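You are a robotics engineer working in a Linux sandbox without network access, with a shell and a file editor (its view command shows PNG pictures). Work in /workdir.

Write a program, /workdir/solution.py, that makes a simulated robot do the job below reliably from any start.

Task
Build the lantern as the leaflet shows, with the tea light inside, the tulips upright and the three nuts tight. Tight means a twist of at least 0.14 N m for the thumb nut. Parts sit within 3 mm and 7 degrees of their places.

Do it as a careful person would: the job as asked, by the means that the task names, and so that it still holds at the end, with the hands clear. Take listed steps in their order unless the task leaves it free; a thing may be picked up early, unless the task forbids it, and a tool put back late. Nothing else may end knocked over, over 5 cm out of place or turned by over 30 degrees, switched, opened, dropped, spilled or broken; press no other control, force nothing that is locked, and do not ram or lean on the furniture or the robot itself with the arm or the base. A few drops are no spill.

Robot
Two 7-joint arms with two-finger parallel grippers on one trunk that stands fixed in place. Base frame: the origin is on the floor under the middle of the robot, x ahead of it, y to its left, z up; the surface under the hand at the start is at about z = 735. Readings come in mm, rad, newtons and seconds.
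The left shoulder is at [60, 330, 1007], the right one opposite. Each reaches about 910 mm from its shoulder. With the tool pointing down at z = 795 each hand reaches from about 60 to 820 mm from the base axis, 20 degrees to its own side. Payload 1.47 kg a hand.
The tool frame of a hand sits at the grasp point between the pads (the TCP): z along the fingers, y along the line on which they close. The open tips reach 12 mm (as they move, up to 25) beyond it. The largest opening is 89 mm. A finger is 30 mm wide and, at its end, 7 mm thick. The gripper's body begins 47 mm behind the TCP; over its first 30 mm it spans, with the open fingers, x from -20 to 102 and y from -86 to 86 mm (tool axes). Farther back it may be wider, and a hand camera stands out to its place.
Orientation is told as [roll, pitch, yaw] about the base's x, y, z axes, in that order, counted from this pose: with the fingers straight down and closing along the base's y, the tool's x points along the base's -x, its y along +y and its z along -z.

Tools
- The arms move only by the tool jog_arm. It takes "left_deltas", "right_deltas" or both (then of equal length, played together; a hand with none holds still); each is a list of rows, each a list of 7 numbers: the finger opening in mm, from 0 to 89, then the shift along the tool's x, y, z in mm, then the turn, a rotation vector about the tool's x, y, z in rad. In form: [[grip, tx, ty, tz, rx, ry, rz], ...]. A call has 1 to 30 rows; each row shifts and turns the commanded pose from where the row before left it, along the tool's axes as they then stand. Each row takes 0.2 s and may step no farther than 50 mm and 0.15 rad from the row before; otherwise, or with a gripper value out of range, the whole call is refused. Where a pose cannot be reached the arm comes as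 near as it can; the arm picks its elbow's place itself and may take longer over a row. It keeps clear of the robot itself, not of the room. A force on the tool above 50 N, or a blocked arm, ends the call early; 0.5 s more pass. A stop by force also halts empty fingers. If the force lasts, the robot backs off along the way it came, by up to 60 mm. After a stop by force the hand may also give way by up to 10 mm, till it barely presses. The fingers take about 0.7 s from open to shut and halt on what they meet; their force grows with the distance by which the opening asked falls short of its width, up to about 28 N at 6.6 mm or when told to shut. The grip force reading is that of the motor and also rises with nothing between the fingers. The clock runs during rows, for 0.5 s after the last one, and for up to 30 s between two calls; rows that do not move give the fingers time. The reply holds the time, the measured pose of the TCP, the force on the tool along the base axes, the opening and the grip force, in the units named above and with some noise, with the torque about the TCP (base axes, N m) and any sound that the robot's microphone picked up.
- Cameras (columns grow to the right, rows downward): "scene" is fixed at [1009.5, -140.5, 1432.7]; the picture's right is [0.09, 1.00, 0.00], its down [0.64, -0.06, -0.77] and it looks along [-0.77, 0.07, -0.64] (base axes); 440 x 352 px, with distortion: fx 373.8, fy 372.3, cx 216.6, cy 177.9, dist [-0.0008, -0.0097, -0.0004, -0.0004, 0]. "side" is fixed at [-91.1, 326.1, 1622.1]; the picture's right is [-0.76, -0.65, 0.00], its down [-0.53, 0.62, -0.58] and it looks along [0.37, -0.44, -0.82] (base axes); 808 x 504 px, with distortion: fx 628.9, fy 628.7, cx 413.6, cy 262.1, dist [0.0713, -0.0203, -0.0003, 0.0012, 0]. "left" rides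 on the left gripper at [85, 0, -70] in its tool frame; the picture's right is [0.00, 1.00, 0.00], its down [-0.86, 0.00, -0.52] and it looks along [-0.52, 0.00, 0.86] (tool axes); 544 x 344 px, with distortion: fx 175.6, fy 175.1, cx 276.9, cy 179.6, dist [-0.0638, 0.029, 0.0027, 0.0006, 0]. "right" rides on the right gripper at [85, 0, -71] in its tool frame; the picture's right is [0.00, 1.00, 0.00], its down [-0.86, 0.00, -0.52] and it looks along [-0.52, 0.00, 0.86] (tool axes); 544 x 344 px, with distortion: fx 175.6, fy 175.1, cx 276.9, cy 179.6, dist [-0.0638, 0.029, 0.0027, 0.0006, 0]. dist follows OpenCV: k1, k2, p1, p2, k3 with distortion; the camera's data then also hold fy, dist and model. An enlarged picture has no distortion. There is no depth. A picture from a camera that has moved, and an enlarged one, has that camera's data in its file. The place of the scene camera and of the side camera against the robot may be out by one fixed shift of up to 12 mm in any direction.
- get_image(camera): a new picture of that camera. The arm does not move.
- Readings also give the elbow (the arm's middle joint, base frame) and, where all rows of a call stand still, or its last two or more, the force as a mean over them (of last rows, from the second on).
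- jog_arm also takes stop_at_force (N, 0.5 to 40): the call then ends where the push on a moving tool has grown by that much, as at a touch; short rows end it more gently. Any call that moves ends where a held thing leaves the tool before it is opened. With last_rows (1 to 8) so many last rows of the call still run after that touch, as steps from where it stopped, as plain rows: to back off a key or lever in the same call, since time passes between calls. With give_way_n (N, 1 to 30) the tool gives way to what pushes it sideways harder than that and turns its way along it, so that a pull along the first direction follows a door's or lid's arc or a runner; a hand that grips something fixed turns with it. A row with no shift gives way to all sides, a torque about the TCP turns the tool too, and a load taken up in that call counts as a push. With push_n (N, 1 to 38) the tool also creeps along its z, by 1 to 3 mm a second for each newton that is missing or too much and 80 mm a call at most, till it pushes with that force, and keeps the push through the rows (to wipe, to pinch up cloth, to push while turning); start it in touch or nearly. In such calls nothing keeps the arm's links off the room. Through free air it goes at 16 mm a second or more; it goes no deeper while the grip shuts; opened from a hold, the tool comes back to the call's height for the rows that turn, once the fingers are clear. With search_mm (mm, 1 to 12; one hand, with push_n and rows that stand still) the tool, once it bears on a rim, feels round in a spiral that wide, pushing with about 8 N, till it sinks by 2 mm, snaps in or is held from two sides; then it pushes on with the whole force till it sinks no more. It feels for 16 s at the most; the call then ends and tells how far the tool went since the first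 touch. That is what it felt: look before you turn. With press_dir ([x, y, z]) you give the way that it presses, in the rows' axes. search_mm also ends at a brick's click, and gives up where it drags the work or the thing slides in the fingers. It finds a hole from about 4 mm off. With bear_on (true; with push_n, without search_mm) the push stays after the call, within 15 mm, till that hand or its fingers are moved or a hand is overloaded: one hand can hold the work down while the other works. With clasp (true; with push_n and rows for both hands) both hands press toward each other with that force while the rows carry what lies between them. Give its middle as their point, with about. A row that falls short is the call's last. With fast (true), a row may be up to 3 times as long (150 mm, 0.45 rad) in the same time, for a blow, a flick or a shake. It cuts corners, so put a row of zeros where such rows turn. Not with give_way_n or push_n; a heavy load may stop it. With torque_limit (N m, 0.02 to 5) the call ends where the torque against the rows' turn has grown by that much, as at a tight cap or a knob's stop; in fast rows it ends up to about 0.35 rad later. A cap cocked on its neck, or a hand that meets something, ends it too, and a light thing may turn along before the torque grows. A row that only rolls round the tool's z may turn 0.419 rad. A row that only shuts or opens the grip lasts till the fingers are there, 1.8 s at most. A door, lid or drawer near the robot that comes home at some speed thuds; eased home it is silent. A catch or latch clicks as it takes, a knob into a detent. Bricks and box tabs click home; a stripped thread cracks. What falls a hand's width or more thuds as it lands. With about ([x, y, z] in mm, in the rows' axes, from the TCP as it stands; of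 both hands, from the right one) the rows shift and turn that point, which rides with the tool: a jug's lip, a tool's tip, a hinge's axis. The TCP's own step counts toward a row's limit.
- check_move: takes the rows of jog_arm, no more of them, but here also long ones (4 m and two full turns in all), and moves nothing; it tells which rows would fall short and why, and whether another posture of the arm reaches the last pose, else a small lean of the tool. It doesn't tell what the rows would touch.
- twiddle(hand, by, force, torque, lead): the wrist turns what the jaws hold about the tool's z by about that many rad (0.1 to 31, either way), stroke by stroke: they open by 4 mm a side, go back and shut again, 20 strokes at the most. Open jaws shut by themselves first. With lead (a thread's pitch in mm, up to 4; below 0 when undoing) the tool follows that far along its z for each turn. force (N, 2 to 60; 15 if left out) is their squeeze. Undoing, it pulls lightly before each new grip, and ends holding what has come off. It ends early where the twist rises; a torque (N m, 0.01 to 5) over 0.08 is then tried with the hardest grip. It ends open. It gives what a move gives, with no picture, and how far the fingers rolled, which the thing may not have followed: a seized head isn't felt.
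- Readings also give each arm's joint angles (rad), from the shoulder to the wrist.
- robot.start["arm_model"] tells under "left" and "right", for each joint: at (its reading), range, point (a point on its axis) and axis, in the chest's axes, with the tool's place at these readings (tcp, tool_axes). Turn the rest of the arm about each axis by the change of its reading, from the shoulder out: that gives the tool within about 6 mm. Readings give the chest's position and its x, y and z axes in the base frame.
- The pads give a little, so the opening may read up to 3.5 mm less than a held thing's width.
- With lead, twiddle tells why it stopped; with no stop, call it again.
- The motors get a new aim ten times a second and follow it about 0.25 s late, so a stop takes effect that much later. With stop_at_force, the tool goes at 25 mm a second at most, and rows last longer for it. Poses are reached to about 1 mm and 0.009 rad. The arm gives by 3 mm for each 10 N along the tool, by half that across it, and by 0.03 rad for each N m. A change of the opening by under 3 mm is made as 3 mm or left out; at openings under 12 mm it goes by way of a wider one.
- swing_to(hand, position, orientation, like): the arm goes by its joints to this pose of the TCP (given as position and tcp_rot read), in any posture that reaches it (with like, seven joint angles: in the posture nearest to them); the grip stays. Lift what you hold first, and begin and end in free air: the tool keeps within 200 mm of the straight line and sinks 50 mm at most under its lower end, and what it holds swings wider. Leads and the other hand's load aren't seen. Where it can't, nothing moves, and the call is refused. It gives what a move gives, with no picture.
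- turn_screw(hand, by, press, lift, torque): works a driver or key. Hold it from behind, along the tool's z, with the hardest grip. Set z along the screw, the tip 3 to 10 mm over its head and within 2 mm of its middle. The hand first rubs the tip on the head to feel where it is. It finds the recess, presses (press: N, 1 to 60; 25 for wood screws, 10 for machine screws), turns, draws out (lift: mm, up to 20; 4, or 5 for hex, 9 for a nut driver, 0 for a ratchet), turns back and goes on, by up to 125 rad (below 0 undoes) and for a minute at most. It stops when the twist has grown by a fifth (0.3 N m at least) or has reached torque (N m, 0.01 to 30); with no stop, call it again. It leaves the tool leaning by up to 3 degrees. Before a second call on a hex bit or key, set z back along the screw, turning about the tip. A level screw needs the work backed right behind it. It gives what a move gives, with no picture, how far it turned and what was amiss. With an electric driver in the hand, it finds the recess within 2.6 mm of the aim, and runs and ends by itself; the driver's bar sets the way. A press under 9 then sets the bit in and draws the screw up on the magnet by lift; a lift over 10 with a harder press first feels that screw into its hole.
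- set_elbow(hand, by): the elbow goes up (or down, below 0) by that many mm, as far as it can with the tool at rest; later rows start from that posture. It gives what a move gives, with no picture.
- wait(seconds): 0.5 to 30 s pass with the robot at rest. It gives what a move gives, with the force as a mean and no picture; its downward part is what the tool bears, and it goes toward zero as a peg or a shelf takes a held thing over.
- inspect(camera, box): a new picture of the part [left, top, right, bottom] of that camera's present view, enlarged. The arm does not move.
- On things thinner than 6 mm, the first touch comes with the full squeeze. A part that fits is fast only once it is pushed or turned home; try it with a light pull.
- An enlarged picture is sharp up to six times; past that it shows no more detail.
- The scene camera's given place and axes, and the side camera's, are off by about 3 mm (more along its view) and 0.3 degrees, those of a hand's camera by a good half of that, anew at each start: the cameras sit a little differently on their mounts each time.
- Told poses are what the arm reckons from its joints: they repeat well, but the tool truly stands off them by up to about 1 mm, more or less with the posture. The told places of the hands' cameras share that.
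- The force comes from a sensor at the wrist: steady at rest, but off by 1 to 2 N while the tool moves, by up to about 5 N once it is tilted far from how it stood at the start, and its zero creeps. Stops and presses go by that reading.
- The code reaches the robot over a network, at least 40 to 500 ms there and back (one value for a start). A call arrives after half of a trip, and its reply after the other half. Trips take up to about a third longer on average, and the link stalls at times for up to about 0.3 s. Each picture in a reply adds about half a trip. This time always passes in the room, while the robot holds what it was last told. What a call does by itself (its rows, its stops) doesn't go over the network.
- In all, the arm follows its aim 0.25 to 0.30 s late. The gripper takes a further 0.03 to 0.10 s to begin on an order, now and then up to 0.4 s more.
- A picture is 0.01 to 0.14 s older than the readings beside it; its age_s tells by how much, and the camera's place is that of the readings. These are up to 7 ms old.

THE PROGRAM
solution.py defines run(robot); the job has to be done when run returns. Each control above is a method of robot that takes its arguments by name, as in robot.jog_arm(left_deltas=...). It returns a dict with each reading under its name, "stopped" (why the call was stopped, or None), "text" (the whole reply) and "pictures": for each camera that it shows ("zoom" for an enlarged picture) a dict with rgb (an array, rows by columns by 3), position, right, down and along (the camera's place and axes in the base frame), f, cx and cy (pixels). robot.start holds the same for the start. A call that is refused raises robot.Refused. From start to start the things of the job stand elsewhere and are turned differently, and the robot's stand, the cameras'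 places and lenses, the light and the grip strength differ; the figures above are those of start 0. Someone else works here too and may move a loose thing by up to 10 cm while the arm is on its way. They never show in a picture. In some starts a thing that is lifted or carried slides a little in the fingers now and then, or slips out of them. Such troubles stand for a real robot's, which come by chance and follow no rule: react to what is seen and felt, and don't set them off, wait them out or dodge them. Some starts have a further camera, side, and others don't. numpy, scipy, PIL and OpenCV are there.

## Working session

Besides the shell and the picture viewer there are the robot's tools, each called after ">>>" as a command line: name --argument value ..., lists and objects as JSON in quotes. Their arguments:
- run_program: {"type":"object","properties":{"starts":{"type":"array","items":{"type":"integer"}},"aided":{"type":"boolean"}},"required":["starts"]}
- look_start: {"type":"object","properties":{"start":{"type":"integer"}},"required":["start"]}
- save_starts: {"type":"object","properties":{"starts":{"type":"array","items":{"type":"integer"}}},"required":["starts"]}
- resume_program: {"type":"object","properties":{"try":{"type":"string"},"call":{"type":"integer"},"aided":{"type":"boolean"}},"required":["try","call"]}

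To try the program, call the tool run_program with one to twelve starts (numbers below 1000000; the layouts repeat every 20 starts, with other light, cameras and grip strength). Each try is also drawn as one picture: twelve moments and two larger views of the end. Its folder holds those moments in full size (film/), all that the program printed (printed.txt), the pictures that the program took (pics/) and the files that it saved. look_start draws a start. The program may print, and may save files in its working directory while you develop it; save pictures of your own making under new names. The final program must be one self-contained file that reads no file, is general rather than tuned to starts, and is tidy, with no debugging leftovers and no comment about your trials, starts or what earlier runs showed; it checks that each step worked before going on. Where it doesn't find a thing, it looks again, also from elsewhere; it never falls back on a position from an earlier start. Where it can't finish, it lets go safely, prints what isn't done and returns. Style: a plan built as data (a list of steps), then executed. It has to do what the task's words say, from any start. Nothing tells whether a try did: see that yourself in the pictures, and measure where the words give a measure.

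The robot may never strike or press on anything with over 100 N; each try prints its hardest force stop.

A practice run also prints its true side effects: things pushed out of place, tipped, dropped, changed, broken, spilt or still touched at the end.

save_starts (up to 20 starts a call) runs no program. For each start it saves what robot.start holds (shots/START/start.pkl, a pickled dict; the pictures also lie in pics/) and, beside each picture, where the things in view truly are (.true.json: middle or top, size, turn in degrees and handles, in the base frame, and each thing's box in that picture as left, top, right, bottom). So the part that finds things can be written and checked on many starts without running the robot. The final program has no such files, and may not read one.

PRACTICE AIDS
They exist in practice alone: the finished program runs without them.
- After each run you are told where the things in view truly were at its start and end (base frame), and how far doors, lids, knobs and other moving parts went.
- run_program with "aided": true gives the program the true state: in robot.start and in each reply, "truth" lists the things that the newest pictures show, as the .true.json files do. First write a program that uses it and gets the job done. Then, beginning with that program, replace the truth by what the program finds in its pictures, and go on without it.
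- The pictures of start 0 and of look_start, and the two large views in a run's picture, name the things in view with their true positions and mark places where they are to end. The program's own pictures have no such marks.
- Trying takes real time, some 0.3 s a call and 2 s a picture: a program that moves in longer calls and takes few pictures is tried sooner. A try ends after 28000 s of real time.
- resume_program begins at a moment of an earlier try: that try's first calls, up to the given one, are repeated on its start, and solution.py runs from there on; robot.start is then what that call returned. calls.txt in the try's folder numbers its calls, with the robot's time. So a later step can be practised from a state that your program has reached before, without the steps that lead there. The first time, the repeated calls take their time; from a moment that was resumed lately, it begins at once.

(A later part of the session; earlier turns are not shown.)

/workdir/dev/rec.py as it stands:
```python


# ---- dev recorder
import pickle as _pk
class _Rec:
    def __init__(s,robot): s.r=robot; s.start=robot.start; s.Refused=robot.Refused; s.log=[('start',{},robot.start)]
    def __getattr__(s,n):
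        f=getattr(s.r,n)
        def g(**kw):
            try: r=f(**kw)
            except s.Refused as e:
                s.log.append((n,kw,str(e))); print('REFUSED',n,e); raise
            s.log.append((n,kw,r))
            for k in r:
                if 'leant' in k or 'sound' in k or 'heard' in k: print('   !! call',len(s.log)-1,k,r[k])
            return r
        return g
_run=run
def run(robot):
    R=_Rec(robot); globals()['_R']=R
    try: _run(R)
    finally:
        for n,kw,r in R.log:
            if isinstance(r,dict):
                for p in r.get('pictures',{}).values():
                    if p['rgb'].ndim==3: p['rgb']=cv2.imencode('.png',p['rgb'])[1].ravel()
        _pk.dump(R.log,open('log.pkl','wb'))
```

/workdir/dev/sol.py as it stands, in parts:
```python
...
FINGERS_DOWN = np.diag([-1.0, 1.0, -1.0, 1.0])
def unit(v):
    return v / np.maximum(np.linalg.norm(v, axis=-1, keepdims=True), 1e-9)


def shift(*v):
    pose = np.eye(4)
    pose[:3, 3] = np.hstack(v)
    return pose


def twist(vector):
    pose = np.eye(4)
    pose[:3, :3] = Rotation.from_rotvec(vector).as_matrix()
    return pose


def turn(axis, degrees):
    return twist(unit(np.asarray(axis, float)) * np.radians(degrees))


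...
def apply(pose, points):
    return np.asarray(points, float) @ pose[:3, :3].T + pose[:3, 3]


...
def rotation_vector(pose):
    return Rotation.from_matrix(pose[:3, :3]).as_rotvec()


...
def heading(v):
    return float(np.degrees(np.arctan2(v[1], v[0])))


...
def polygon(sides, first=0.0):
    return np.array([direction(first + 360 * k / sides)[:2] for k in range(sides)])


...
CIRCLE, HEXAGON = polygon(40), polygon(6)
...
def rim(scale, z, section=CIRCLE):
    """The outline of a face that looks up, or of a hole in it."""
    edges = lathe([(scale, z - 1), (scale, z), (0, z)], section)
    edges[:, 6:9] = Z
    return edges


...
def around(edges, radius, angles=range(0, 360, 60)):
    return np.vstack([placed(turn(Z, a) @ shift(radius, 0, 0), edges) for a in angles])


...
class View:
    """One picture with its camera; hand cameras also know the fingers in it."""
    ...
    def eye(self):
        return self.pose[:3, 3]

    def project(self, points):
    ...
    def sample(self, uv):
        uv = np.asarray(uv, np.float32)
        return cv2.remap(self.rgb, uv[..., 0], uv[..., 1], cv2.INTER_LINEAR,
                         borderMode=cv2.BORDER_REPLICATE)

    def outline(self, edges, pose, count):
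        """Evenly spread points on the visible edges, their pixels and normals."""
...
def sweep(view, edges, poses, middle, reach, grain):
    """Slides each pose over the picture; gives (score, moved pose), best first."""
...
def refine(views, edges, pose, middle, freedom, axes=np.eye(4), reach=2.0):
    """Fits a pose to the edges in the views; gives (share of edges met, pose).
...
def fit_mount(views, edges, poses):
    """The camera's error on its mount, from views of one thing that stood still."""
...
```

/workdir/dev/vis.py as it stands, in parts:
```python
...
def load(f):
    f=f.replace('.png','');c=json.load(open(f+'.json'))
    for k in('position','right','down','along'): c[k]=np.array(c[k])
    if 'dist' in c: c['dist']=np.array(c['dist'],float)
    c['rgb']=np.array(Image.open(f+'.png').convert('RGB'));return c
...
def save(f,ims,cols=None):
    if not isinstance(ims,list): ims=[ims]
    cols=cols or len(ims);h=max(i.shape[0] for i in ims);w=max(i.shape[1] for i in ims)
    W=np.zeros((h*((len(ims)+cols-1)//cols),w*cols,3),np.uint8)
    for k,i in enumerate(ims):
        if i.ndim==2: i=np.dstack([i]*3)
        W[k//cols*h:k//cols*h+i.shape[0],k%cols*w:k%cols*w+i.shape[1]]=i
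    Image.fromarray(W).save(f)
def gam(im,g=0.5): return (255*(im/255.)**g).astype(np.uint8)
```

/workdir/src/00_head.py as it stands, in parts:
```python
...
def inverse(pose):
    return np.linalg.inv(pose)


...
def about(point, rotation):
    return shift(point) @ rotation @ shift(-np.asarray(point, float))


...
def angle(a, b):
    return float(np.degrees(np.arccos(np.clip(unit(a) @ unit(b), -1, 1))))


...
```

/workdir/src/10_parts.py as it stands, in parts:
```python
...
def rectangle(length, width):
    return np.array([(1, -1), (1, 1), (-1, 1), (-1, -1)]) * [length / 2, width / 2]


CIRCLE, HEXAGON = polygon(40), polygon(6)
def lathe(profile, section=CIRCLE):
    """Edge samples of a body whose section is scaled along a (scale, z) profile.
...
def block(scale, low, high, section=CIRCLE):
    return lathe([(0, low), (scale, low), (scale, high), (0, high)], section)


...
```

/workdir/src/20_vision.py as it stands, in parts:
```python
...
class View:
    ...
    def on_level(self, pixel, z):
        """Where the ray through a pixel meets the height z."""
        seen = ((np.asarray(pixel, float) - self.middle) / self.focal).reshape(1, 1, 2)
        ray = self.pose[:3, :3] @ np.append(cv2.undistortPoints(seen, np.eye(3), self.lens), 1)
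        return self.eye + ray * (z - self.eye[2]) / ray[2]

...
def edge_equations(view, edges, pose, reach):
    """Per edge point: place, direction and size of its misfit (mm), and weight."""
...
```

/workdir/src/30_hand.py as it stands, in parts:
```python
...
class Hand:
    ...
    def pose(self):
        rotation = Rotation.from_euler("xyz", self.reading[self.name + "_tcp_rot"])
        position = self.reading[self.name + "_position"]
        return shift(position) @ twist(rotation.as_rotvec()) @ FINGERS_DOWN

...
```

View /tmp/a.png

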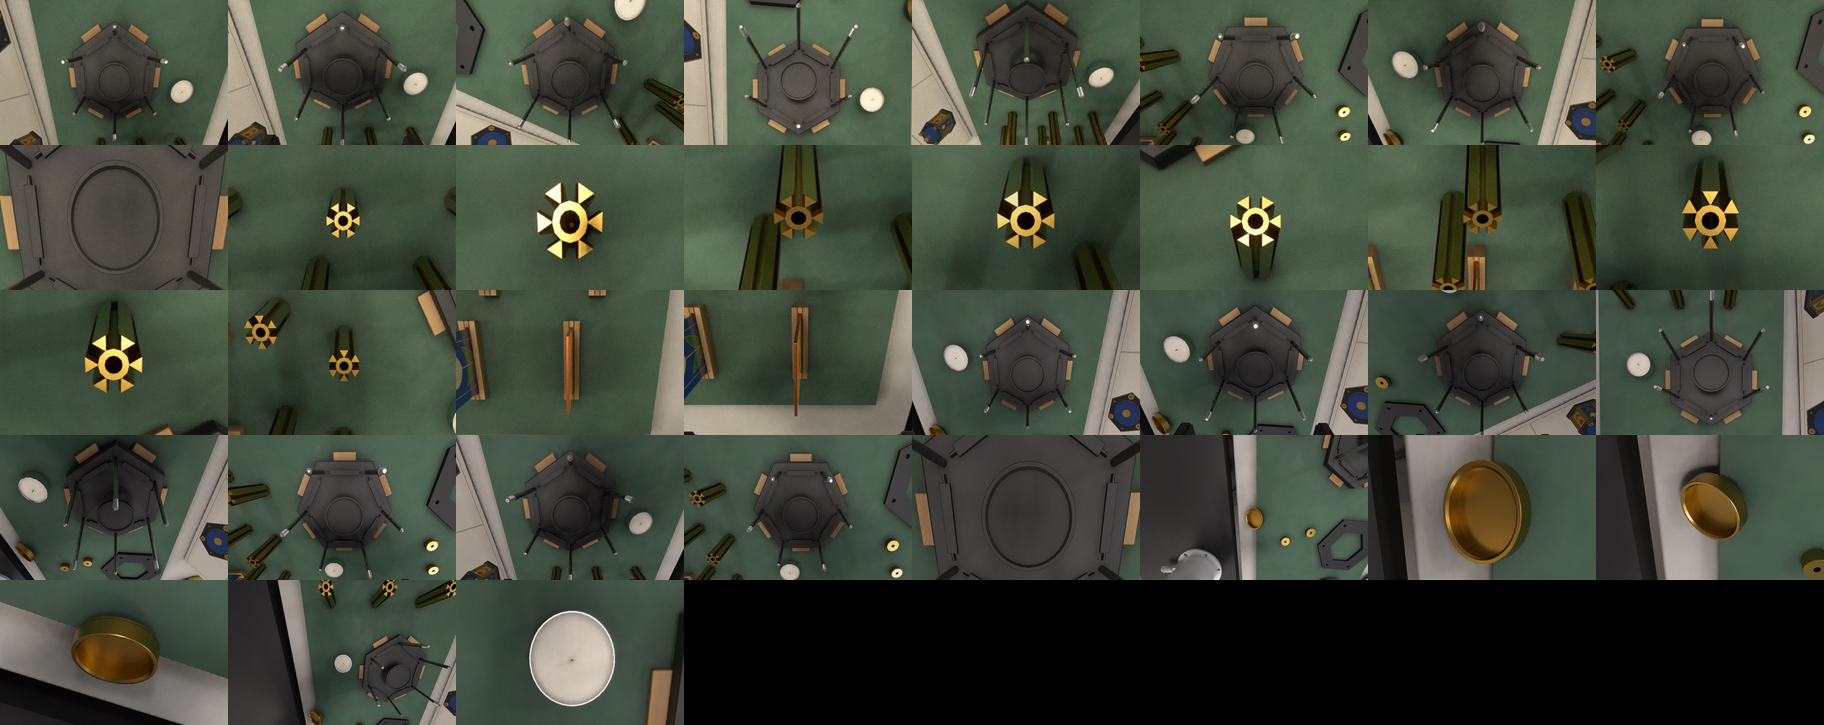

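```bash
cd /workdir; cat > dev/off.py <<'E'
import sys,pickle,json,glob,time; sys.path.insert(0,'/workdir/dev')
import sol
from sol import *
from vis import save,gam
np.set_printoptions(suppress=True,linewidth=200,precision=2)
def loadlog(run):
    L=pickle.load(open(f'/workdir/runs/{run}/log.pkl','rb'))
    for n,kw,r in L:
        if isinstance(r,dict):
            for p in r.get('pictures',{}).values():
                if p['rgb'].ndim==1: p['rgb']=cv2.imdecode(p['rgb'],1)
    return L
def toolpose(r,n):
    return shift(r[n+'_position'])@twist(Rotation.from_euler('xyz',r[n+'_tcp_rot']).as_rotvec())@FINGERS_DOWN
def views(L,mounts={}):
    V={};last=L[0][2]
    for i,(n,kw,r) in enumerate(L):
        if not isinstance(r,dict): continue
        if 'left_position' in r: last=r
        if n in('inspect','get_image'):
            c=kw['camera'];p=list(r['pictures'].values())[0]
            V[i]=View(p,toolpose(last,c),last[c+'_width'],mounts.get(c,np.eye(4))) if c in('left','right') else View(p)
            V[i].cam=c
    return V
def draw(v,edges,pose,crop=True,n=400,g=0.6,size=400):
    im=gam(v.rgb,g);P,uv,nn=v.outline(edges,pose,n)
    if len(P)==0: return cv2.resize(im,(size,size*346//544))
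    o=np.zeros(2);s=size/544
    if crop:
        lo,hi=uv.min(0),uv.max(0);c=(lo+hi)/2;h=(hi-lo).max()/2*1.15+4;o=c-h;s=size/(2*h)
        im=cv2.warpAffine(im,np.array([[s,0,-o[0]*s],[0,s,-o[1]*s]]),(size,size),flags=cv2.INTER_CUBIC)
    else: im=cv2.warpAffine(im,np.array([[s,0,0],[0,s,0]]),(size,int(346*s)),flags=cv2.INTER_CUBIC)
    for u in (uv-o)*s:
        x,y=np.rint(u).astype(int)
        if 0<=y<im.shape[0] and 0<=x<im.shape[1]: im[y,x]=(255,0,255)
    return im
def pp(T):
    return f"{T[:3,3]} up{T[:2,2]*1000} yaw{heading(T[:3,0]):.2f}"
def flat(v,T,half,s,grid=0,g=.6):
    n=int(2*half*s);q=(np.arange(n)-(n-1)/2)/s
    A,B=np.meshgrid(q,q,indexing='ij');im=gam(v.sample(v.project(apply(T,np.stack([A,B,0*A],-1)))),g)
    if grid:
        o=im.copy()
        for k in range(-int(half/grid),int(half/grid)+1):
            j=int(round((n-1)/2+k*grid*s));col=(255,0,0) if k%5==0 else (0,255,255)
            cv2.line(o,(j,0),(j,n),col);cv2.line(o,(0,j),(n,j),col)
        im=cv2.addWeighted(im,.8,o,.2,0)
    return im
def rzmap(vs,poses,rs,zs,section=None,near=0):
    """edge energy for rims of scale r at height z"""
    sec=CIRCLE if section is None else section
    a,b=sec,np.roll(sec,-1,0);k=max(1,120//len(sec));f=((np.arange(k)+.5)/k)[:,None,None]
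    q=(a+(b-a)*f).reshape(-1,2);t=np.tile(unit(b-a),(k,1));M=0
    R,Zz=np.meshgrid(rs,zs)
    for v,T in zip(vs,poses):
        g=cv2.GaussianBlur(v.rgb,(0,0),.7);gx,gy=(cv2.Scharr(g,cv2.CV_32F,k,1-k)/32 for k in(1,0))
        P=apply(T,np.concatenate([R.reshape(-1,1,1)*q,np.broadcast_to(Zz.reshape(-1,1,1),(R.size,len(q),1))],-1))
        uv=v.project(P);d=unit(v.project(P+np.pad(t,[(0,0),(0,1)])@T[:3,:3].T*.1)-uv);uv=uv.astype(np.float32)
        sx,sy=(cv2.remap(m,uv[...,0],uv[...,1],cv2.INTER_LINEAR) for m in(gx,gy))
        e=np.linalg.norm(sx*d[...,1:]-sy*d[...,:1],axis=2)-np.linalg.norm(sx*d[...,:1]+sy*d[...,1:],axis=2)
        M=M+np.sqrt(np.sqrt(np.maximum(e,0)).mean(1)).reshape(R.shape)
    return M/len(vs)
def peaks(M,rs,zs,n=8):
    from scipy.ndimage import maximum_filter
    i,j=np.nonzero(M==maximum_filter(M,7));o=np.argsort(-M[i,j])[:n]
    return ' '.join(f"(r{rs[j[k]]:.1f} z{zs[i[k]]:.1f} {M[i[k],j[k]]:.2f})" for k in o)
E
cat > /tmp/e.py <<'E'
from off import *
rib=polygon(3,180)
top=np.vstack([around(rim(2.83,84,rib),7.835),rim(5.05,84),rim(2.9,84)])
sec=np.array([apply(turn(Z,a),[9.25,s*2.45,0])[:2] for a in range(0,360,60) for s in(-1,1)])
for run,p in (('007_start0',[365,78,747]),('007_start7',[515,128,747])):
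    L=loadlog(run);V=views(L)
    if '0'==run[-1]: print(L[-1][2]['text'][-250:]); print(L[-2][2].keys())
    ids=[i for i in V if 23<=i<=39];T0=shift(p)@turn(Z,-0)
    mount=np.eye(4)
    for it in range(2):
        poses=[]
        for i in ids:
            v=V[i];v.pose=v.told@mount
            s,T=sweep(v,top,[T0],[0,0,84],6,.4)[0]
            s2,T=refine([v],top,T,[0,0,84],[5,5,5,.01,.01,5],reach=1)
            poses.append(T);print(i,round(s,2),round(s2,2),pp(T))
        m,T=fit_mount([V[i] for i in ids],top,poses);mount=mount@m
        print('mount',mount[:3,3],rotation_vector(mount)*1000,pp(T))
    pickle.dump(mount,open(f'/tmp/{run}_left.pkl','wb'))
E
PYTHONPATH=dev python3 /tmp/e.py
```

```text
Traceback (most recent call last):
  File "/tmp/e.py", line 1, in <module>
    from off import *
  File "/workdir/dev/off.py", line 2, in <module>
    import sol
  File "/workdir/dev/sol.py", line 10, in <module>
    import cv2
ModuleNotFoundError: No module named 'cv2'
```

```bash
cd /workdir; cat > dev/py <<'E'
#!/bin/bash
cd /workdir; OMP_NUM_THREADS=1 OPENBLAS_NUM_THREADS=1 PYTHONPATH=/workdir/dev:$PYTHONPATH exec python3 "$@"
E
chmod +x dev/py; time dev/py /tmp/e.py
```

```text
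row 5: the arm would meet the other arm; short by 12.0 mm and 0.017 rad)
right joints allow a turn about the tool's z of: [3.491, -3.316]
chest position: [0.1, 0.0, 1007.1]
chest axes: [[1.0, 0.0001, 0.0], [-0.0001, 1.0, -0.0001], [0.0, 0.0001, 1.0]]
dict_keys(['stopped', 'text', '5.26 times; it has an f, cx and cy of its own', 'truth', 'pictures'])
23 0.82 0.7 [365.79  77.65 750.63] up[ 0. -0.] yaw-0.02
25 0.82 0.88 [365.87  77.96 749.76] up[-0.  0.] yaw0.02
27 0.83 0.9 [365.74  76.64 749.61] up[-0. -0.] yaw0.04
29 0.8 0.88 [364.16  76.64 749.64] up[-0. -0.] yaw0.04
31 0.8 0.85 [365.76  79.15 750.27] up[0. 0.] yaw0.07
33 0.68 0.85 [365.66  75.9  749.42] up[-0. -0.] yaw-0.01
35 0.74 0.87 [365.85  79.79 749.86] up[0. 0.] yaw0.06
37 0.84 0.87 [363.45  79.87 749.66] up[0. 0.] yaw0.06
39 0.8 0.69 [365.37  80.07 750.05] up[0. 0.] yaw0.06
mount [1.15 0.49 1.21] [2.68 0.5  1.02] [364.51  78.53 746.48] up[ 0.01 -0.09] yaw-0.03
23 0.78 0.7 [364.42  77.96 750.05] up[ 0. -0.] yaw-0.06
25 0.83 0.88 [364.58  78.64 749.01] up[-0.  0.] yaw-0.01
27 0.8 0.9 [364.49  77.29 748.61] up[-0. -0.] yaw-0.01
29 0.84 0.88 [364.1   78.07 748.76] up[-0. -0.] yaw0.00
31 0.76 0.85 [364.48  79.26 749.3 ] up[0. 0.] yaw0.02
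33 0.74 0.86 [364.35  76.7  748.66] up[-0. -0.] yaw-0.04
35 0.8 0.88 [365.19  78.52 748.97] up[0. 0.] yaw0.02
37 0.82 0.87 [364.72  79.21 748.77] up[-0.  0.] yaw0.01
39 0.79 0.69 [365.18  78.7  749.57] up[0. 0.] yaw0.02
mount [1.15 0.55 1.42] [3.35 0.35 1.49] [364.52  78.53 746.4 ] up[-0.01 -0.07] yaw-0.06
23 0.72 0.52 [513.59 126.92 750.91] up[ 0. -0.] yaw-0.03
25 0.68 0.84 [514.46 127.54 751.95] up[-0.  0.] yaw0.05
27 0.78 0.85 [514.62 126.81 750.83] up[ 0. -0.] yaw0.07
29 0.72 0.83 [513.61 128.34 751.54] up[-0. -0.] yaw0.10
31 0.77 0.8 [514.56 129.5  751.85] up[-0.  0.] yaw0.05
33 0.7 0.79 [514.66 125.92 749.98] up[ 0. -0.] yaw0.16
35 0.71 0.83 [516.7  127.88 751.52] up[0. 0.] yaw0.05
37 0.76 0.8 [515.79 130.23 751.69] up[-0.  0.] yaw0.01
39 0.76 0.58 [516.42 127.65 749.86] up[0. 0.] yaw0.03
mount [-0.21 -0.65  2.66] [-1.77 -2.01 -3.66] [515.16 128.57 747.19] up[-0.03 -0.02] yaw0.24
23 0.82 0.53 [514.64 127.82 750.35] up[ 0. -0.] yaw0.22
25 0.8 0.84 [515.16 128.59 749.44] up[-0.  0.] yaw0.17
27 0.75 0.86 [515.2  127.73 748.65] up[ 0. -0.] yaw0.23
29 0.81 0.83 [514.81 128.3  749.16] up[-0. -0.] yaw0.25
31 0.77 0.81 [515.26 129.24 749.29] up[-0.  0.] yaw0.23
33 0.75 0.79 [515.48 127.53 748.5 ] up[-0. -0.] yaw0.28
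35 0.8 0.83 [515.68 128.52 749.14] up[ 0. -0.] yaw0.21
37 0.73 0.8 [515.15 129.21 749.32] up[0. 0.] yaw0.15
39 0.77 0.58 [515.71 128.68 749.51] up[0. 0.] yaw0.13
mount [-0.1  -0.87  3.1 ] [-2.14 -2.1  -5.52] [515.17 128.58 747.07] up[-0.12 -0.04] yaw0.31
real	0m1.626s
user	0m1.287s
sys	0m0.264s
```

```bash
cd /workdir; cat >> dev/off.py <<'E'
def bundle(fn,par,groups,its=10,reach=1.0,fitmount=True,psig=1.0,tilt=1e-4,verbose=True,zsig=50):
    """groups: list of dict(views, pose, mount). par: dict name->value"""
    from scipy.spatial import cKDTree
    names=list(par);x=np.array([par[k] for k in names],float);x0=x.copy();n=len(x)
    for w in np.geomspace(reach,.35,its):
        E=fn(**dict(zip(names,x)));tree=cKDTree(E[:,:3])
        D=[]
        for k in range(n):
            for eps in(1e-6,-1e-6):
                F=fn(**dict(zip(names,x+eps*np.eye(n)[k])))
                if F.shape==E.shape: break
            D.append((F[:,:3]-E[:,:3])/eps if F.shape==E.shape else 0*E[:,:3])
        D=np.array(D).reshape(n,len(E),3)
        N=n+12*len(groups);H=np.zeros((N,N));b=np.zeros(N);H[:n,:n]=np.eye(n)/psig**2;b[:n]=(x0-x)/psig**2;sc=[]
        for gi,g in enumerate(groups):
            o=n+12*gi;sg=np.r_[50,50,zsig,tilt,tilt,1,[1.5 if fitmount else 1e-5]*3,[.003 if fitmount else 1e-8]*3]
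            H[o:o+12,o:o+12]+=np.diag(sg**-2.)
            if fitmount: b[o+6:o+12]-=np.r_[g['mount'][:3,3],rotation_vector(g['mount'])]/sg[6:]**2
            T=g['pose']
            for v in g['views']:
                v.pose=v.told@g['mount'];P,W,m,wt=edge_equations(v,E,T,w);sc.append(wt.sum())
                if not len(P): continue
                idx=tree.query(apply(inverse(T),P))[1];J=np.zeros((len(P),N))
                J[:,:n]=np.einsum('kij,ij->ik',D[:,idx],W@T[:3,:3]);J[:,o:o+3]=W;J[:,o+3:o+6]=np.cross(P-T[:3,3],W)
                J[:,o+6:o+9]=-W@v.pose[:3,:3];J[:,o+9:o+12]=-np.cross(P-v.eye,W)@v.pose[:3,:3]
                H+=J.T*wt@J/.05**2;b+=J.T*wt@m/.05**2
        d=np.linalg.solve(H,b);x+=d[:n]
        for gi,g in enumerate(groups):
            e=d[n+12*gi:];g['pose']=shift(e[:3])@about(g['pose'][:3,3],twist(e[3:6]))@g['pose'];g['mount']=g['mount']@shift(e[6:9])@twist(e[9:12])
    if verbose:
        print({k:round(float(v),2) for k,v in zip(names,x)},'score',np.array(sc))
        for g in groups: print('  ',pp(g['pose']),'mount',g['mount'][:3,3],rotation_vector(g['mount'])*1000)
    return dict(zip(names,x))
E
cat > /tmp/e.py <<'E'
from off import *
rib=polygon(3,180)
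def post(out,size,tube,bore): return np.vstack([around(rim(size,84,rib),out-size/2),rim(tube,84,polygon(12)),rim(bore,84,polygon(12))])
G=[];VV={}
for run,p in (('007_start0',[365,78,747]),('007_start7',[515,128,747])):
    V=VV[run]=views(loadlog(run))
    G.append(dict(views=[V[i] for i in V if 23<=i<=39],pose=shift(np.array(p)+[0,.5,0]),mount=pickle.load(open(f'/tmp/{run}_left.pkl','rb'))))
par=bundle(post,dict(out=9.4,size=2.85,tube=5.2,bore=3.0),G)
for g in G:
    for v in g['views']: print(refine([v],post(**par),g['pose'],[0,0,84],[5,5,5,.01,.01,5],reach=1)[1][:3,3]-g['pose'][:3,3],end='')
    print()
ims=[]
for g,run,B in zip(G,VV,([420,-50,747],[570,0,747])):
    pickle.dump(g['mount'],open(f'/tmp/{run}_left.pkl','wb'))
    vs=[VV[run][i] for i in VV[run] if 4<=i<=21]
    for v in vs: v.pose=v.told@g['mount']
    T=shift(g['pose'][:3,3]+[55,-128,0])
    rs=np.arange(70,90,.2);zs=np.arange(-3,20,.2);print('plate',peaks(rzmap(vs[:8],[T@turn(Z,30)]*9,rs,zs,HEXAGON),rs,zs))
    rs=np.arange(20,31,.1);zs=np.arange(38,54,.2);print('ped',peaks(rzmap(vs,[T]*9,rs,zs),rs,zs))
    ims.append(flat(vs[0],T@shift(0,0,14),90,5,10))
save('/tmp/a.png',ims)
E
time dev/py /tmp/e.py
```

```text
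{'out': 9.49, 'size': 3.05, 'tube': 5.28, 'bore': 2.97} score [0.9  0.89 0.9  0.4  0.92 0.59 0.96 0.4  0.34 0.16 0.85 0.9  0.86 0.94 0.52 0.86 0.61 0.83]
   [364.51  78.52 746.46] up[ 0. -0.] yaw-0.02 mount [1.26 0.66 0.85] [ 2.95 -0.26  1.52]
   [515.21 128.55 747.02] up[-0.  0.] yaw0.20 mount [-0.44 -0.52  2.56] [-0.79 -0.75 -2.76]
[-0.03 -0.12  0.79][0.05 0.01 0.27][0.02 0.01 0.01][ 0.12 -0.14  0.04][-0.02  0.07  0.36][-0.11 -0.07 -0.02][ 0.07 -0.    0.27][0.2  0.08 0.04][0.08 0.26 0.8 ]
[-0.74 -0.34  0.07][-0.04 -0.04 -0.03][-0.02  0.35 -0.64][ 0.12  0.08 -0.31][ 0.02 -0.08 -0.33][ 0.17  0.68 -0.87][-0.13 -0.03 -0.3 ][-0.07  0.06 -0.14][ 0.19 -0.05  0.65]
plate (r78.6 z12.8 1.50) (r81.0 z6.4 1.40) (r76.2 z15.4 1.39) (r76.2 z17.6 1.36) (r89.2 z6.2 1.20) (r89.8 z2.2 1.17) (r87.4 z10.8 1.15) (r84.8 z18.8 1.14)
ped (r24.9 z51.8 1.50) (r25.6 z50.0 1.49) (r25.2 z47.8 1.44) (r24.3 z48.4 1.42) (r27.0 z47.6 1.37) (r27.5 z47.2 1.36) (r27.3 z38.8 1.28) (r20.6 z38.0 0.88)
plate (r78.4 z12.6 1.55) (r81.0 z7.6 1.43) (r89.4 z4.4 1.24) (r87.8 z11.0 1.20) (r89.8 z1.4 1.20) (r85.2 z18.4 1.17) (r78.2 z-3.0 1.13) (r89.8 z-3.0 1.12)
ped (r25.1 z51.8 1.53) (r25.4 z50.2 1.53) (r24.8 z47.6 1.49) (r26.0 z45.0 1.44) (r27.5 z46.8 1.37) (r26.7 z52.0 1.37) (r27.4 z45.4 1.37) (r27.0 z50.4 1.37)
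real	0m11.196s
user	0m10.630s
sys	0m0.772s
```

View /tmp/a.png

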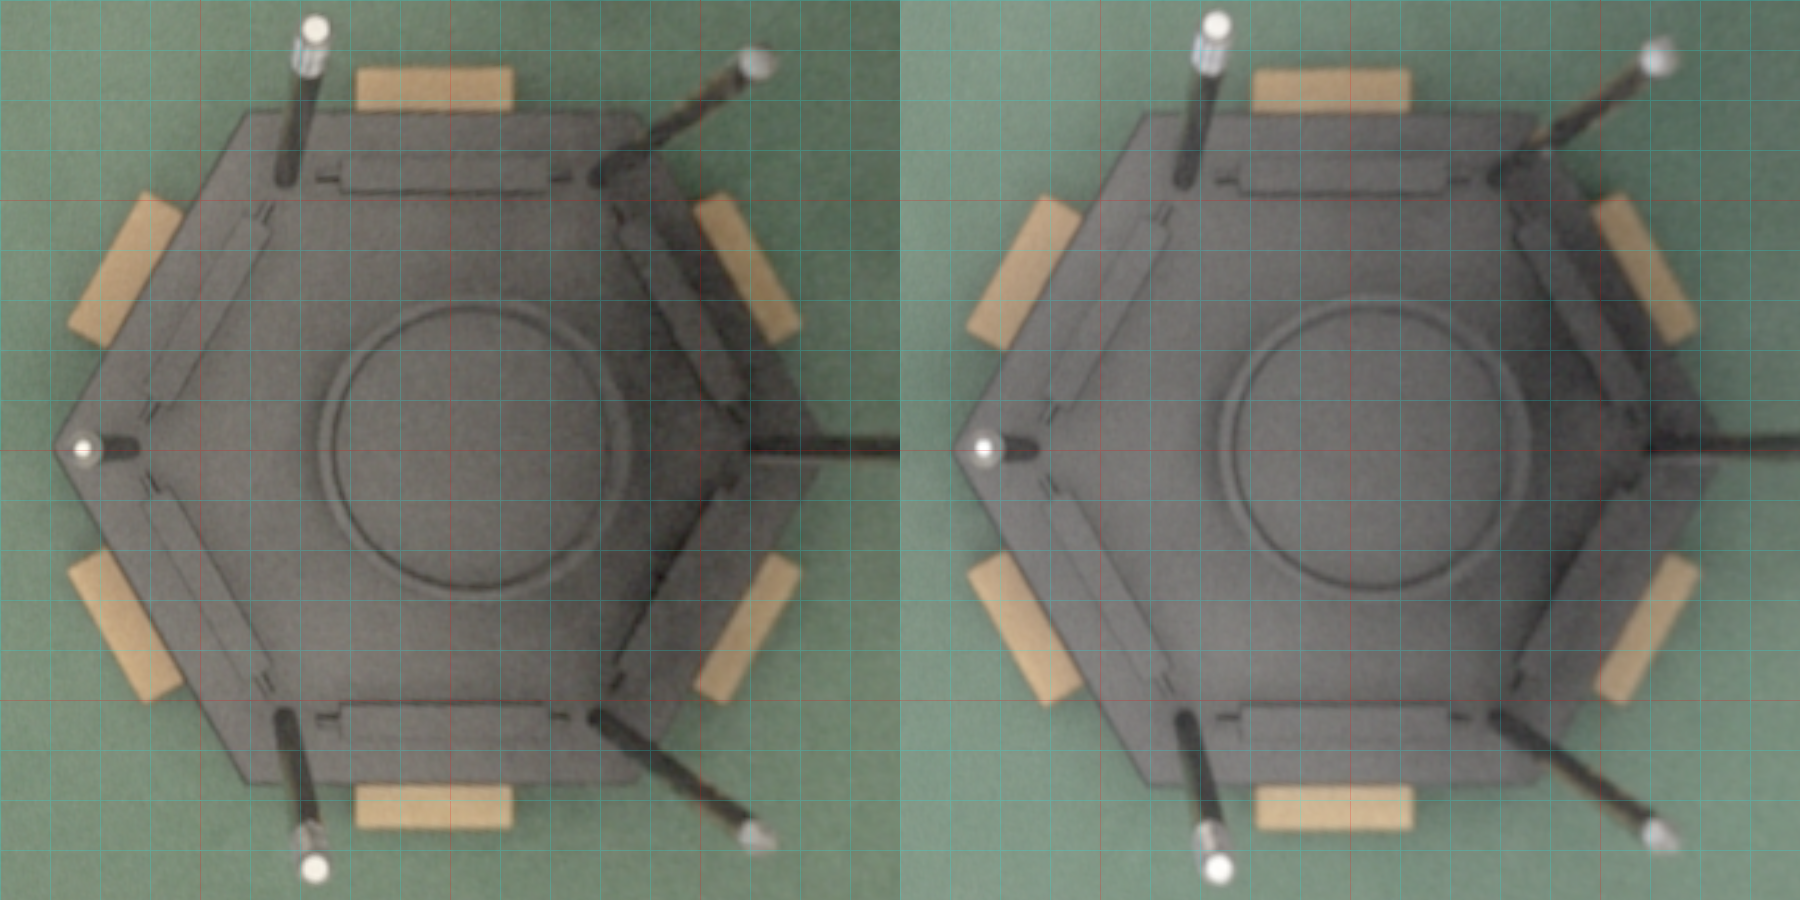

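```bash
cd /workdir; cat > /tmp/e.py <<'E'
from off import *
def base(R,H,rr,rod,short,long,po,pi,pz,pf,bx,bw,bl,bh,lh,lw,ll):
    r=lambda top,c,t:lathe([(rod,H-1),(rod,H),(rod,top-c),(t,top),(0,top)],polygon(24))
    return np.vstack([block(R,0,H,HEXAGON),around(r(long,1.5,1.5),rr,(0,120,240)),around(r(short,1.8,1.0),rr,(60,180,300)),
      lathe([(po,pz-3),(po,pz),(pi,pz),(pi-.5,pf),(0,pf)]),
      around(rim(1,bh,rectangle(bw,bl)),bx,range(30,390,60)),around(block(1,H,lh,rectangle(lw,ll)),53.7,range(30,390,60))])
G=[];VV={}
for run,B in (('007_start0',[420,-49.5,747]),('007_start7',[570,0.5,747])):
    V=VV[run]=views(loadlog(run))
    G.append(dict(views=[V[i] for i in V if 6<=i<=21],pose=shift(B)@turn(Z,90),mount=pickle.load(open(f'/tmp/{run}_left.pkl','rb'))))
    G.append(dict(views=[V[i] for i in V if 48<=i<=63],pose=shift(B)@turn(Z,90),mount=np.eye(4)))
par=dict(R=78.5,H=12.7,rr=62,rod=2.5,short=102,long=116,po=28,pi=25,pz=50,pf=47.5,bx=73,bw=10,bl=32,bh=8,lh=16,lw=7,ll=41)
E=base(**par)
for g in G[1::2]:
    poses=[refine([v],E,sweep(v,E,[g['pose']],[0,0,50],8,.8)[0][1],[0,0,50],[5,5,5,.5,.5,2],reach=2)[1] for v in g['views']]
    g['mount'],g['pose']=fit_mount(g['views'],E,poses)
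par=bundle(base,par,G,its=7,reach=1.3)
pickle.dump([g['mount'] for g in G],open('/tmp/mounts.pkl','wb'))
E=base(**par)
for g in G:
    for v in g['views']: print(apply(refine([v],E,g['pose'],[0,0,50],[5,5,5,.2,.2,5],reach=1)[1],[0,0,50])-apply(g['pose'],[0,0,50]),end='')
    print()
V=VV['007_start7']
for v in V.values():
    if v.cam=='right': v.pose=v.told@G[3]['mount']
print([i for i in V if i>63])
ims=[draw(G[0]['views'][k],E,G[0]['pose'],size=540) for k in(0,3)]+[gam(V[i].rgb,.8) for i in (101,)]
save('/tmp/a.png',ims)
rs=np.arange(15,25,.1);zs=np.arange(0,22,.2);print('tea',peaks(rzmap([V[i] for i in(76,78,80)],[shift(406,-31,747)]*3,rs,zs),rs,zs))
E
time dev/py /tmp/e.py
```

```text
{'R': 78.45, 'H': 11.94, 'rr': 62.16, 'rod': 2.28, 'short': 101.56, 'long': 116.3, 'po': 27.41, 'pi': 24.94, 'pz': 50.4, 'pf': 47.21, 'bx': 73.08, 'bw': 8.53, 'bl': 31.82, 'bh': 7.73, 'lh': 16.98, 'lw': 6.31, 'll': 40.28} score [0.26 0.23 0.3  0.23 0.21 0.2  0.2  0.2  0.41 0.44 0.47 0.37 0.47 0.39 0.42 0.29 0.3  0.28 0.3  0.28 0.22 0.23 0.22 0.16 0.46 0.46 0.46 0.41 0.52 0.42 0.44 0.32]
   [419.77 -50.33 747.94] up[0.02 0.02] yaw89.92 mount [ 1.66  0.35 -0.33] [ 0.47 -1.66  0.76]
   [420.66 -50.99 748.68] up[0.84 2.82] yaw89.84 mount [ 0.18  0.39 -1.6 ] [-0.35  0.21 -0.06]
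   [570.17  -0.39 748.12] up[-0.    0.02] yaw90.01 mount [-0.15 -0.01  1.65] [ 0.44 -2.6  -1.46]
   [570.72  -1.45 749.25] up[ 0.89 -1.47] yaw90.15 mount [-0.19  0.76 -1.4 ] [-1.6  -0.08 -1.84]
[-0.41 -1.16  1.78][-0.33 -0.97  1.09][-0.34 -0.33 -0.52][-0.31 -1.27  1.84][-0.2  -0.6  -0.78][-0.26 -1.06 -0.28][ 0.02 -0.2  -0.34][ 0.18 -0.1  -0.38]
[-0.12 -0.23  0.37][ 0.   -0.06  0.28][ 0.17 -0.04  0.34][ 0.01 -0.2  -0.57][-0.11  0.1   0.11][ 0.02 -0.32  0.33][-0.1   0.16  0.23][-0.07  0.31  0.68]
[ 0.06 -0.88  1.66][-0.12 -0.72  0.87][ 0.08 -0.66  0.13][ 0.05 -1.08  1.17][-0.12 -0.98  0.92][ 0.24 -0.87  0.67][ 0.06 -0.88  1.59][ 0.1  -0.13  1.41]
[0.08 0.03 0.44][ 0.   -0.16  0.22][-0.2   0.02  0.33][ 0.01  0.   -0.12][-0.02  0.04  0.2 ][-0.18  0.22  0.3 ][ 0.25 -0.11  0.4 ][0.14 0.31 0.1 ]
[65, 67, 69, 71, 74, 76, 78, 80, 83, 85, 87, 89, 92, 94, 96, 98, 101]
tea (r19.3 z18.4 1.97) (r18.0 z20.4 1.92) (r18.6 z16.4 1.84) (r17.5 z17.4 1.74) (r20.0 z12.6 1.45) (r20.6 z14.4 1.44) (r20.3 z9.4 1.39) (r20.1 z1.6 1.38)
real	0m11.640s
user	0m11.156s
sys	0m0.502s
```

View /tmp/a.png

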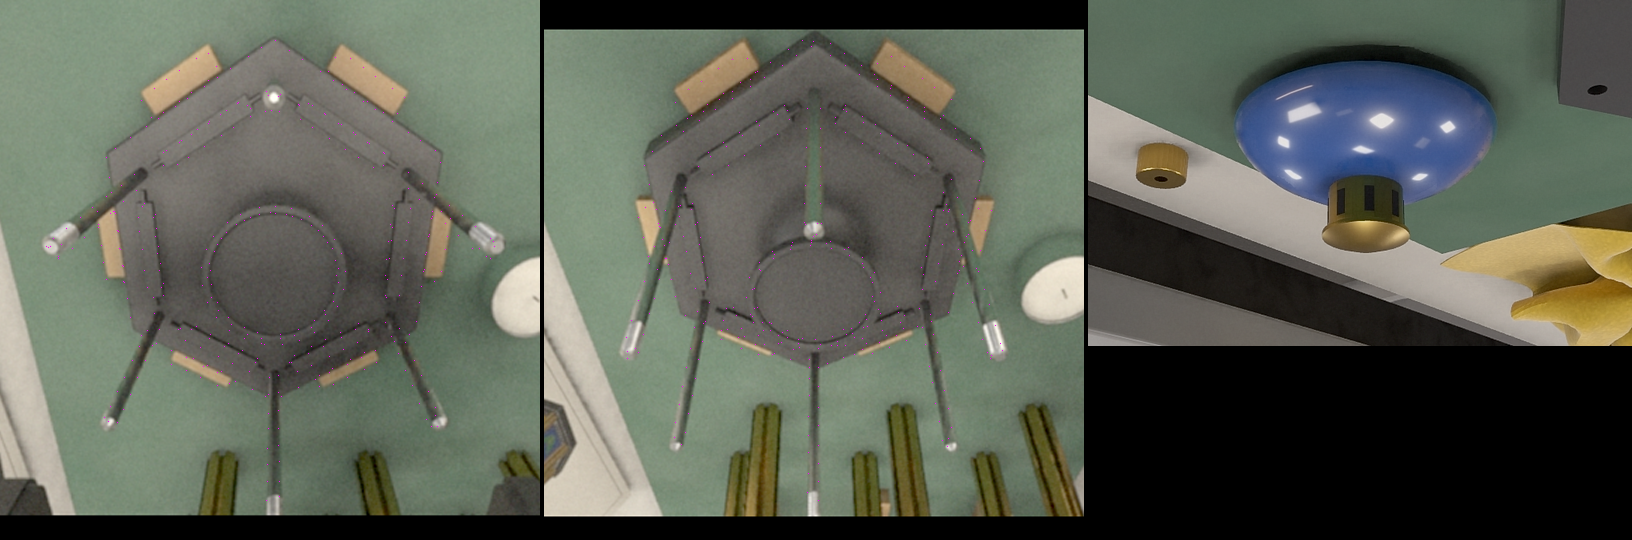

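```bash
cd /workdir; cat > /tmp/e.py <<'E'
from off import *
M=pickle.load(open('/tmp/mounts.pkl','rb'))
V=views(loadlog('007_start7'),{'right':M[3]});W=views(loadlog('007_start0'),{'right':M[1]})
def ring(R,r,hr,h): return np.vstack([lathe([(r,0),(R,0),(R,8),(r,8),(r,0),(R,0)],HEXAGON),around(rim(h,8),hr)])
g=dict(views=[V[i] for i in(85,87,89)],pose=shift(580.5,-199,748.5)@turn(Z,90),mount=M[3])
bundle(ring,dict(R=75.3,r=43.2,hr=62,h=3.25),[g],fitmount=True,reach=2)
def tea(R,r,w): return lathe([(0,0),(R,0),(R,16),(r,16),(r,w),(0,w)])
g=dict(views=[V[i] for i in(76,78,80)],pose=shift(406.5,-32.5,749),mount=M[3])
g['pose']=refine(g['views'],tea(19,18.5,14),g['pose'],[0,0,8],[5,5,5,.1,.1,1])[1]
p=bundle(tea,dict(R=19,r=18.5,w=14),[g],fitmount=False)
ims=[draw(V[80],tea(**p),g['pose'])]
def cup(R,a,r,zc,b): return lathe([(0,0),(R-b,0),(R,b),(R,12),(a,12),(r,zc),(r,0)])
par=dict(R=23,a=21.5,r=20,zc=10,b=1.)
for VV,c,m in((V,[370.5,-157.5,753],M[3]),(W,[221.5,-189,753],M[1])):
    vs=[VV[i] for i in(67,69,71)]
    T=sweep(vs[0],cup(**par),[shift(c)@turn(Y,-31)@shift(0,0,-6)],[0,0,6],5,.5)[0][1]
    g=dict(views=vs,pose=refine(vs,cup(**par),T,[0,0,6],[5,5,5,9,9,1],reach=1.5)[1],mount=m)
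    p=bundle(cup,par,[g],fitmount=False,tilt=.1)
    ims+=[draw(VV[71],cup(**p),g['pose'])]
ims.append(flat(W[67],g['pose']@shift(0,0,12),25,8,1))
def side(v,p,half,s,grid):
    d=unit((np.array(p)-v.eye)*[1,1,0]);T=shift(p);T[:3,:3]=np.column_stack([-Z,np.cross(d,Z),-d]);return flat(v,T,half,s,grid)
save('/tmp/a.png',ims+[side(V[101],[555.5,-338.5,749+25],50,4,5),flat(V[94],shift(555.5,-338.5,749+8),50,4,5),flat(V[94],shift(555.5,-338.5,749+48),25,8,1),side(V[101],V[101].on_level((73,179),737+12),16,12,1)],4)
T=shift(555.5,-338.5,749);vs=[V[i] for i in(94,96,98,101)]
rs=np.arange(8,18,.1);zs=np.arange(20,55,.3);print('knob',peaks(rzmap(vs,[T]*4,rs,zs),rs,zs,5))
rs=np.arange(40,50,.1);zs=np.arange(0,15,.3);print('rim',peaks(rzmap(vs,[T]*4,rs,zs),rs,zs,3))
print(angle(V[101].eye-T[:3,3],Z))
E
time dev/py /tmp/e.py
```

```text
{'R': 75.33, 'r': 43.34, 'hr': 61.51, 'h': 3.04} score [0.33 0.34 0.76]
   [ 583.13 -198.53  747.64] up[-0.   -0.01] yaw90.03 mount [ 1.49 -0.15 -0.16] [-0.37  1.88  0.35]
{'R': 19.01, 'r': 18.89, 'w': 15.23} score [0.32 0.42 0.35]
   [407.09 -30.41 751.38] up[ 0.08 -0.04] yaw-1.33 mount [-0.19  0.76 -1.4 ] [-1.6  -0.08 -1.84]
{'R': 22.85, 'a': 21.1, 'r': 20.15, 'zc': 10.48, 'b': 1.04} score [0.41 0.56 0.45]
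   [ 373.68 -155.45  745.46] up[-488.86    7.18] yaw-0.32 mount [-0.19  0.76 -1.4 ] [-1.6  -0.08 -1.84]
{'R': 22.9, 'a': 21.14, 'r': 20.03, 'zc': 10.62, 'b': 1.26} score [0.59 0.4  0.55]
   [ 224.86 -186.36  746.2 ] up[-523.21    0.78] yaw0.18 mount [ 0.18  0.39 -1.6 ] [-0.35  0.21 -0.06]
knob (r15.9 z44.3 1.73) (r14.1 z41.3 1.55) (r16.2 z29.0 1.48) (r15.6 z32.6 1.41) (r17.0 z22.7 1.33)
rim (r44.3 z9.3 1.45) (r46.4 z5.1 1.45) (r45.0 z8.4 1.44)
61.3394581345246
real	0m5.974s
user	0m5.498s
sys	0m0.523s
```

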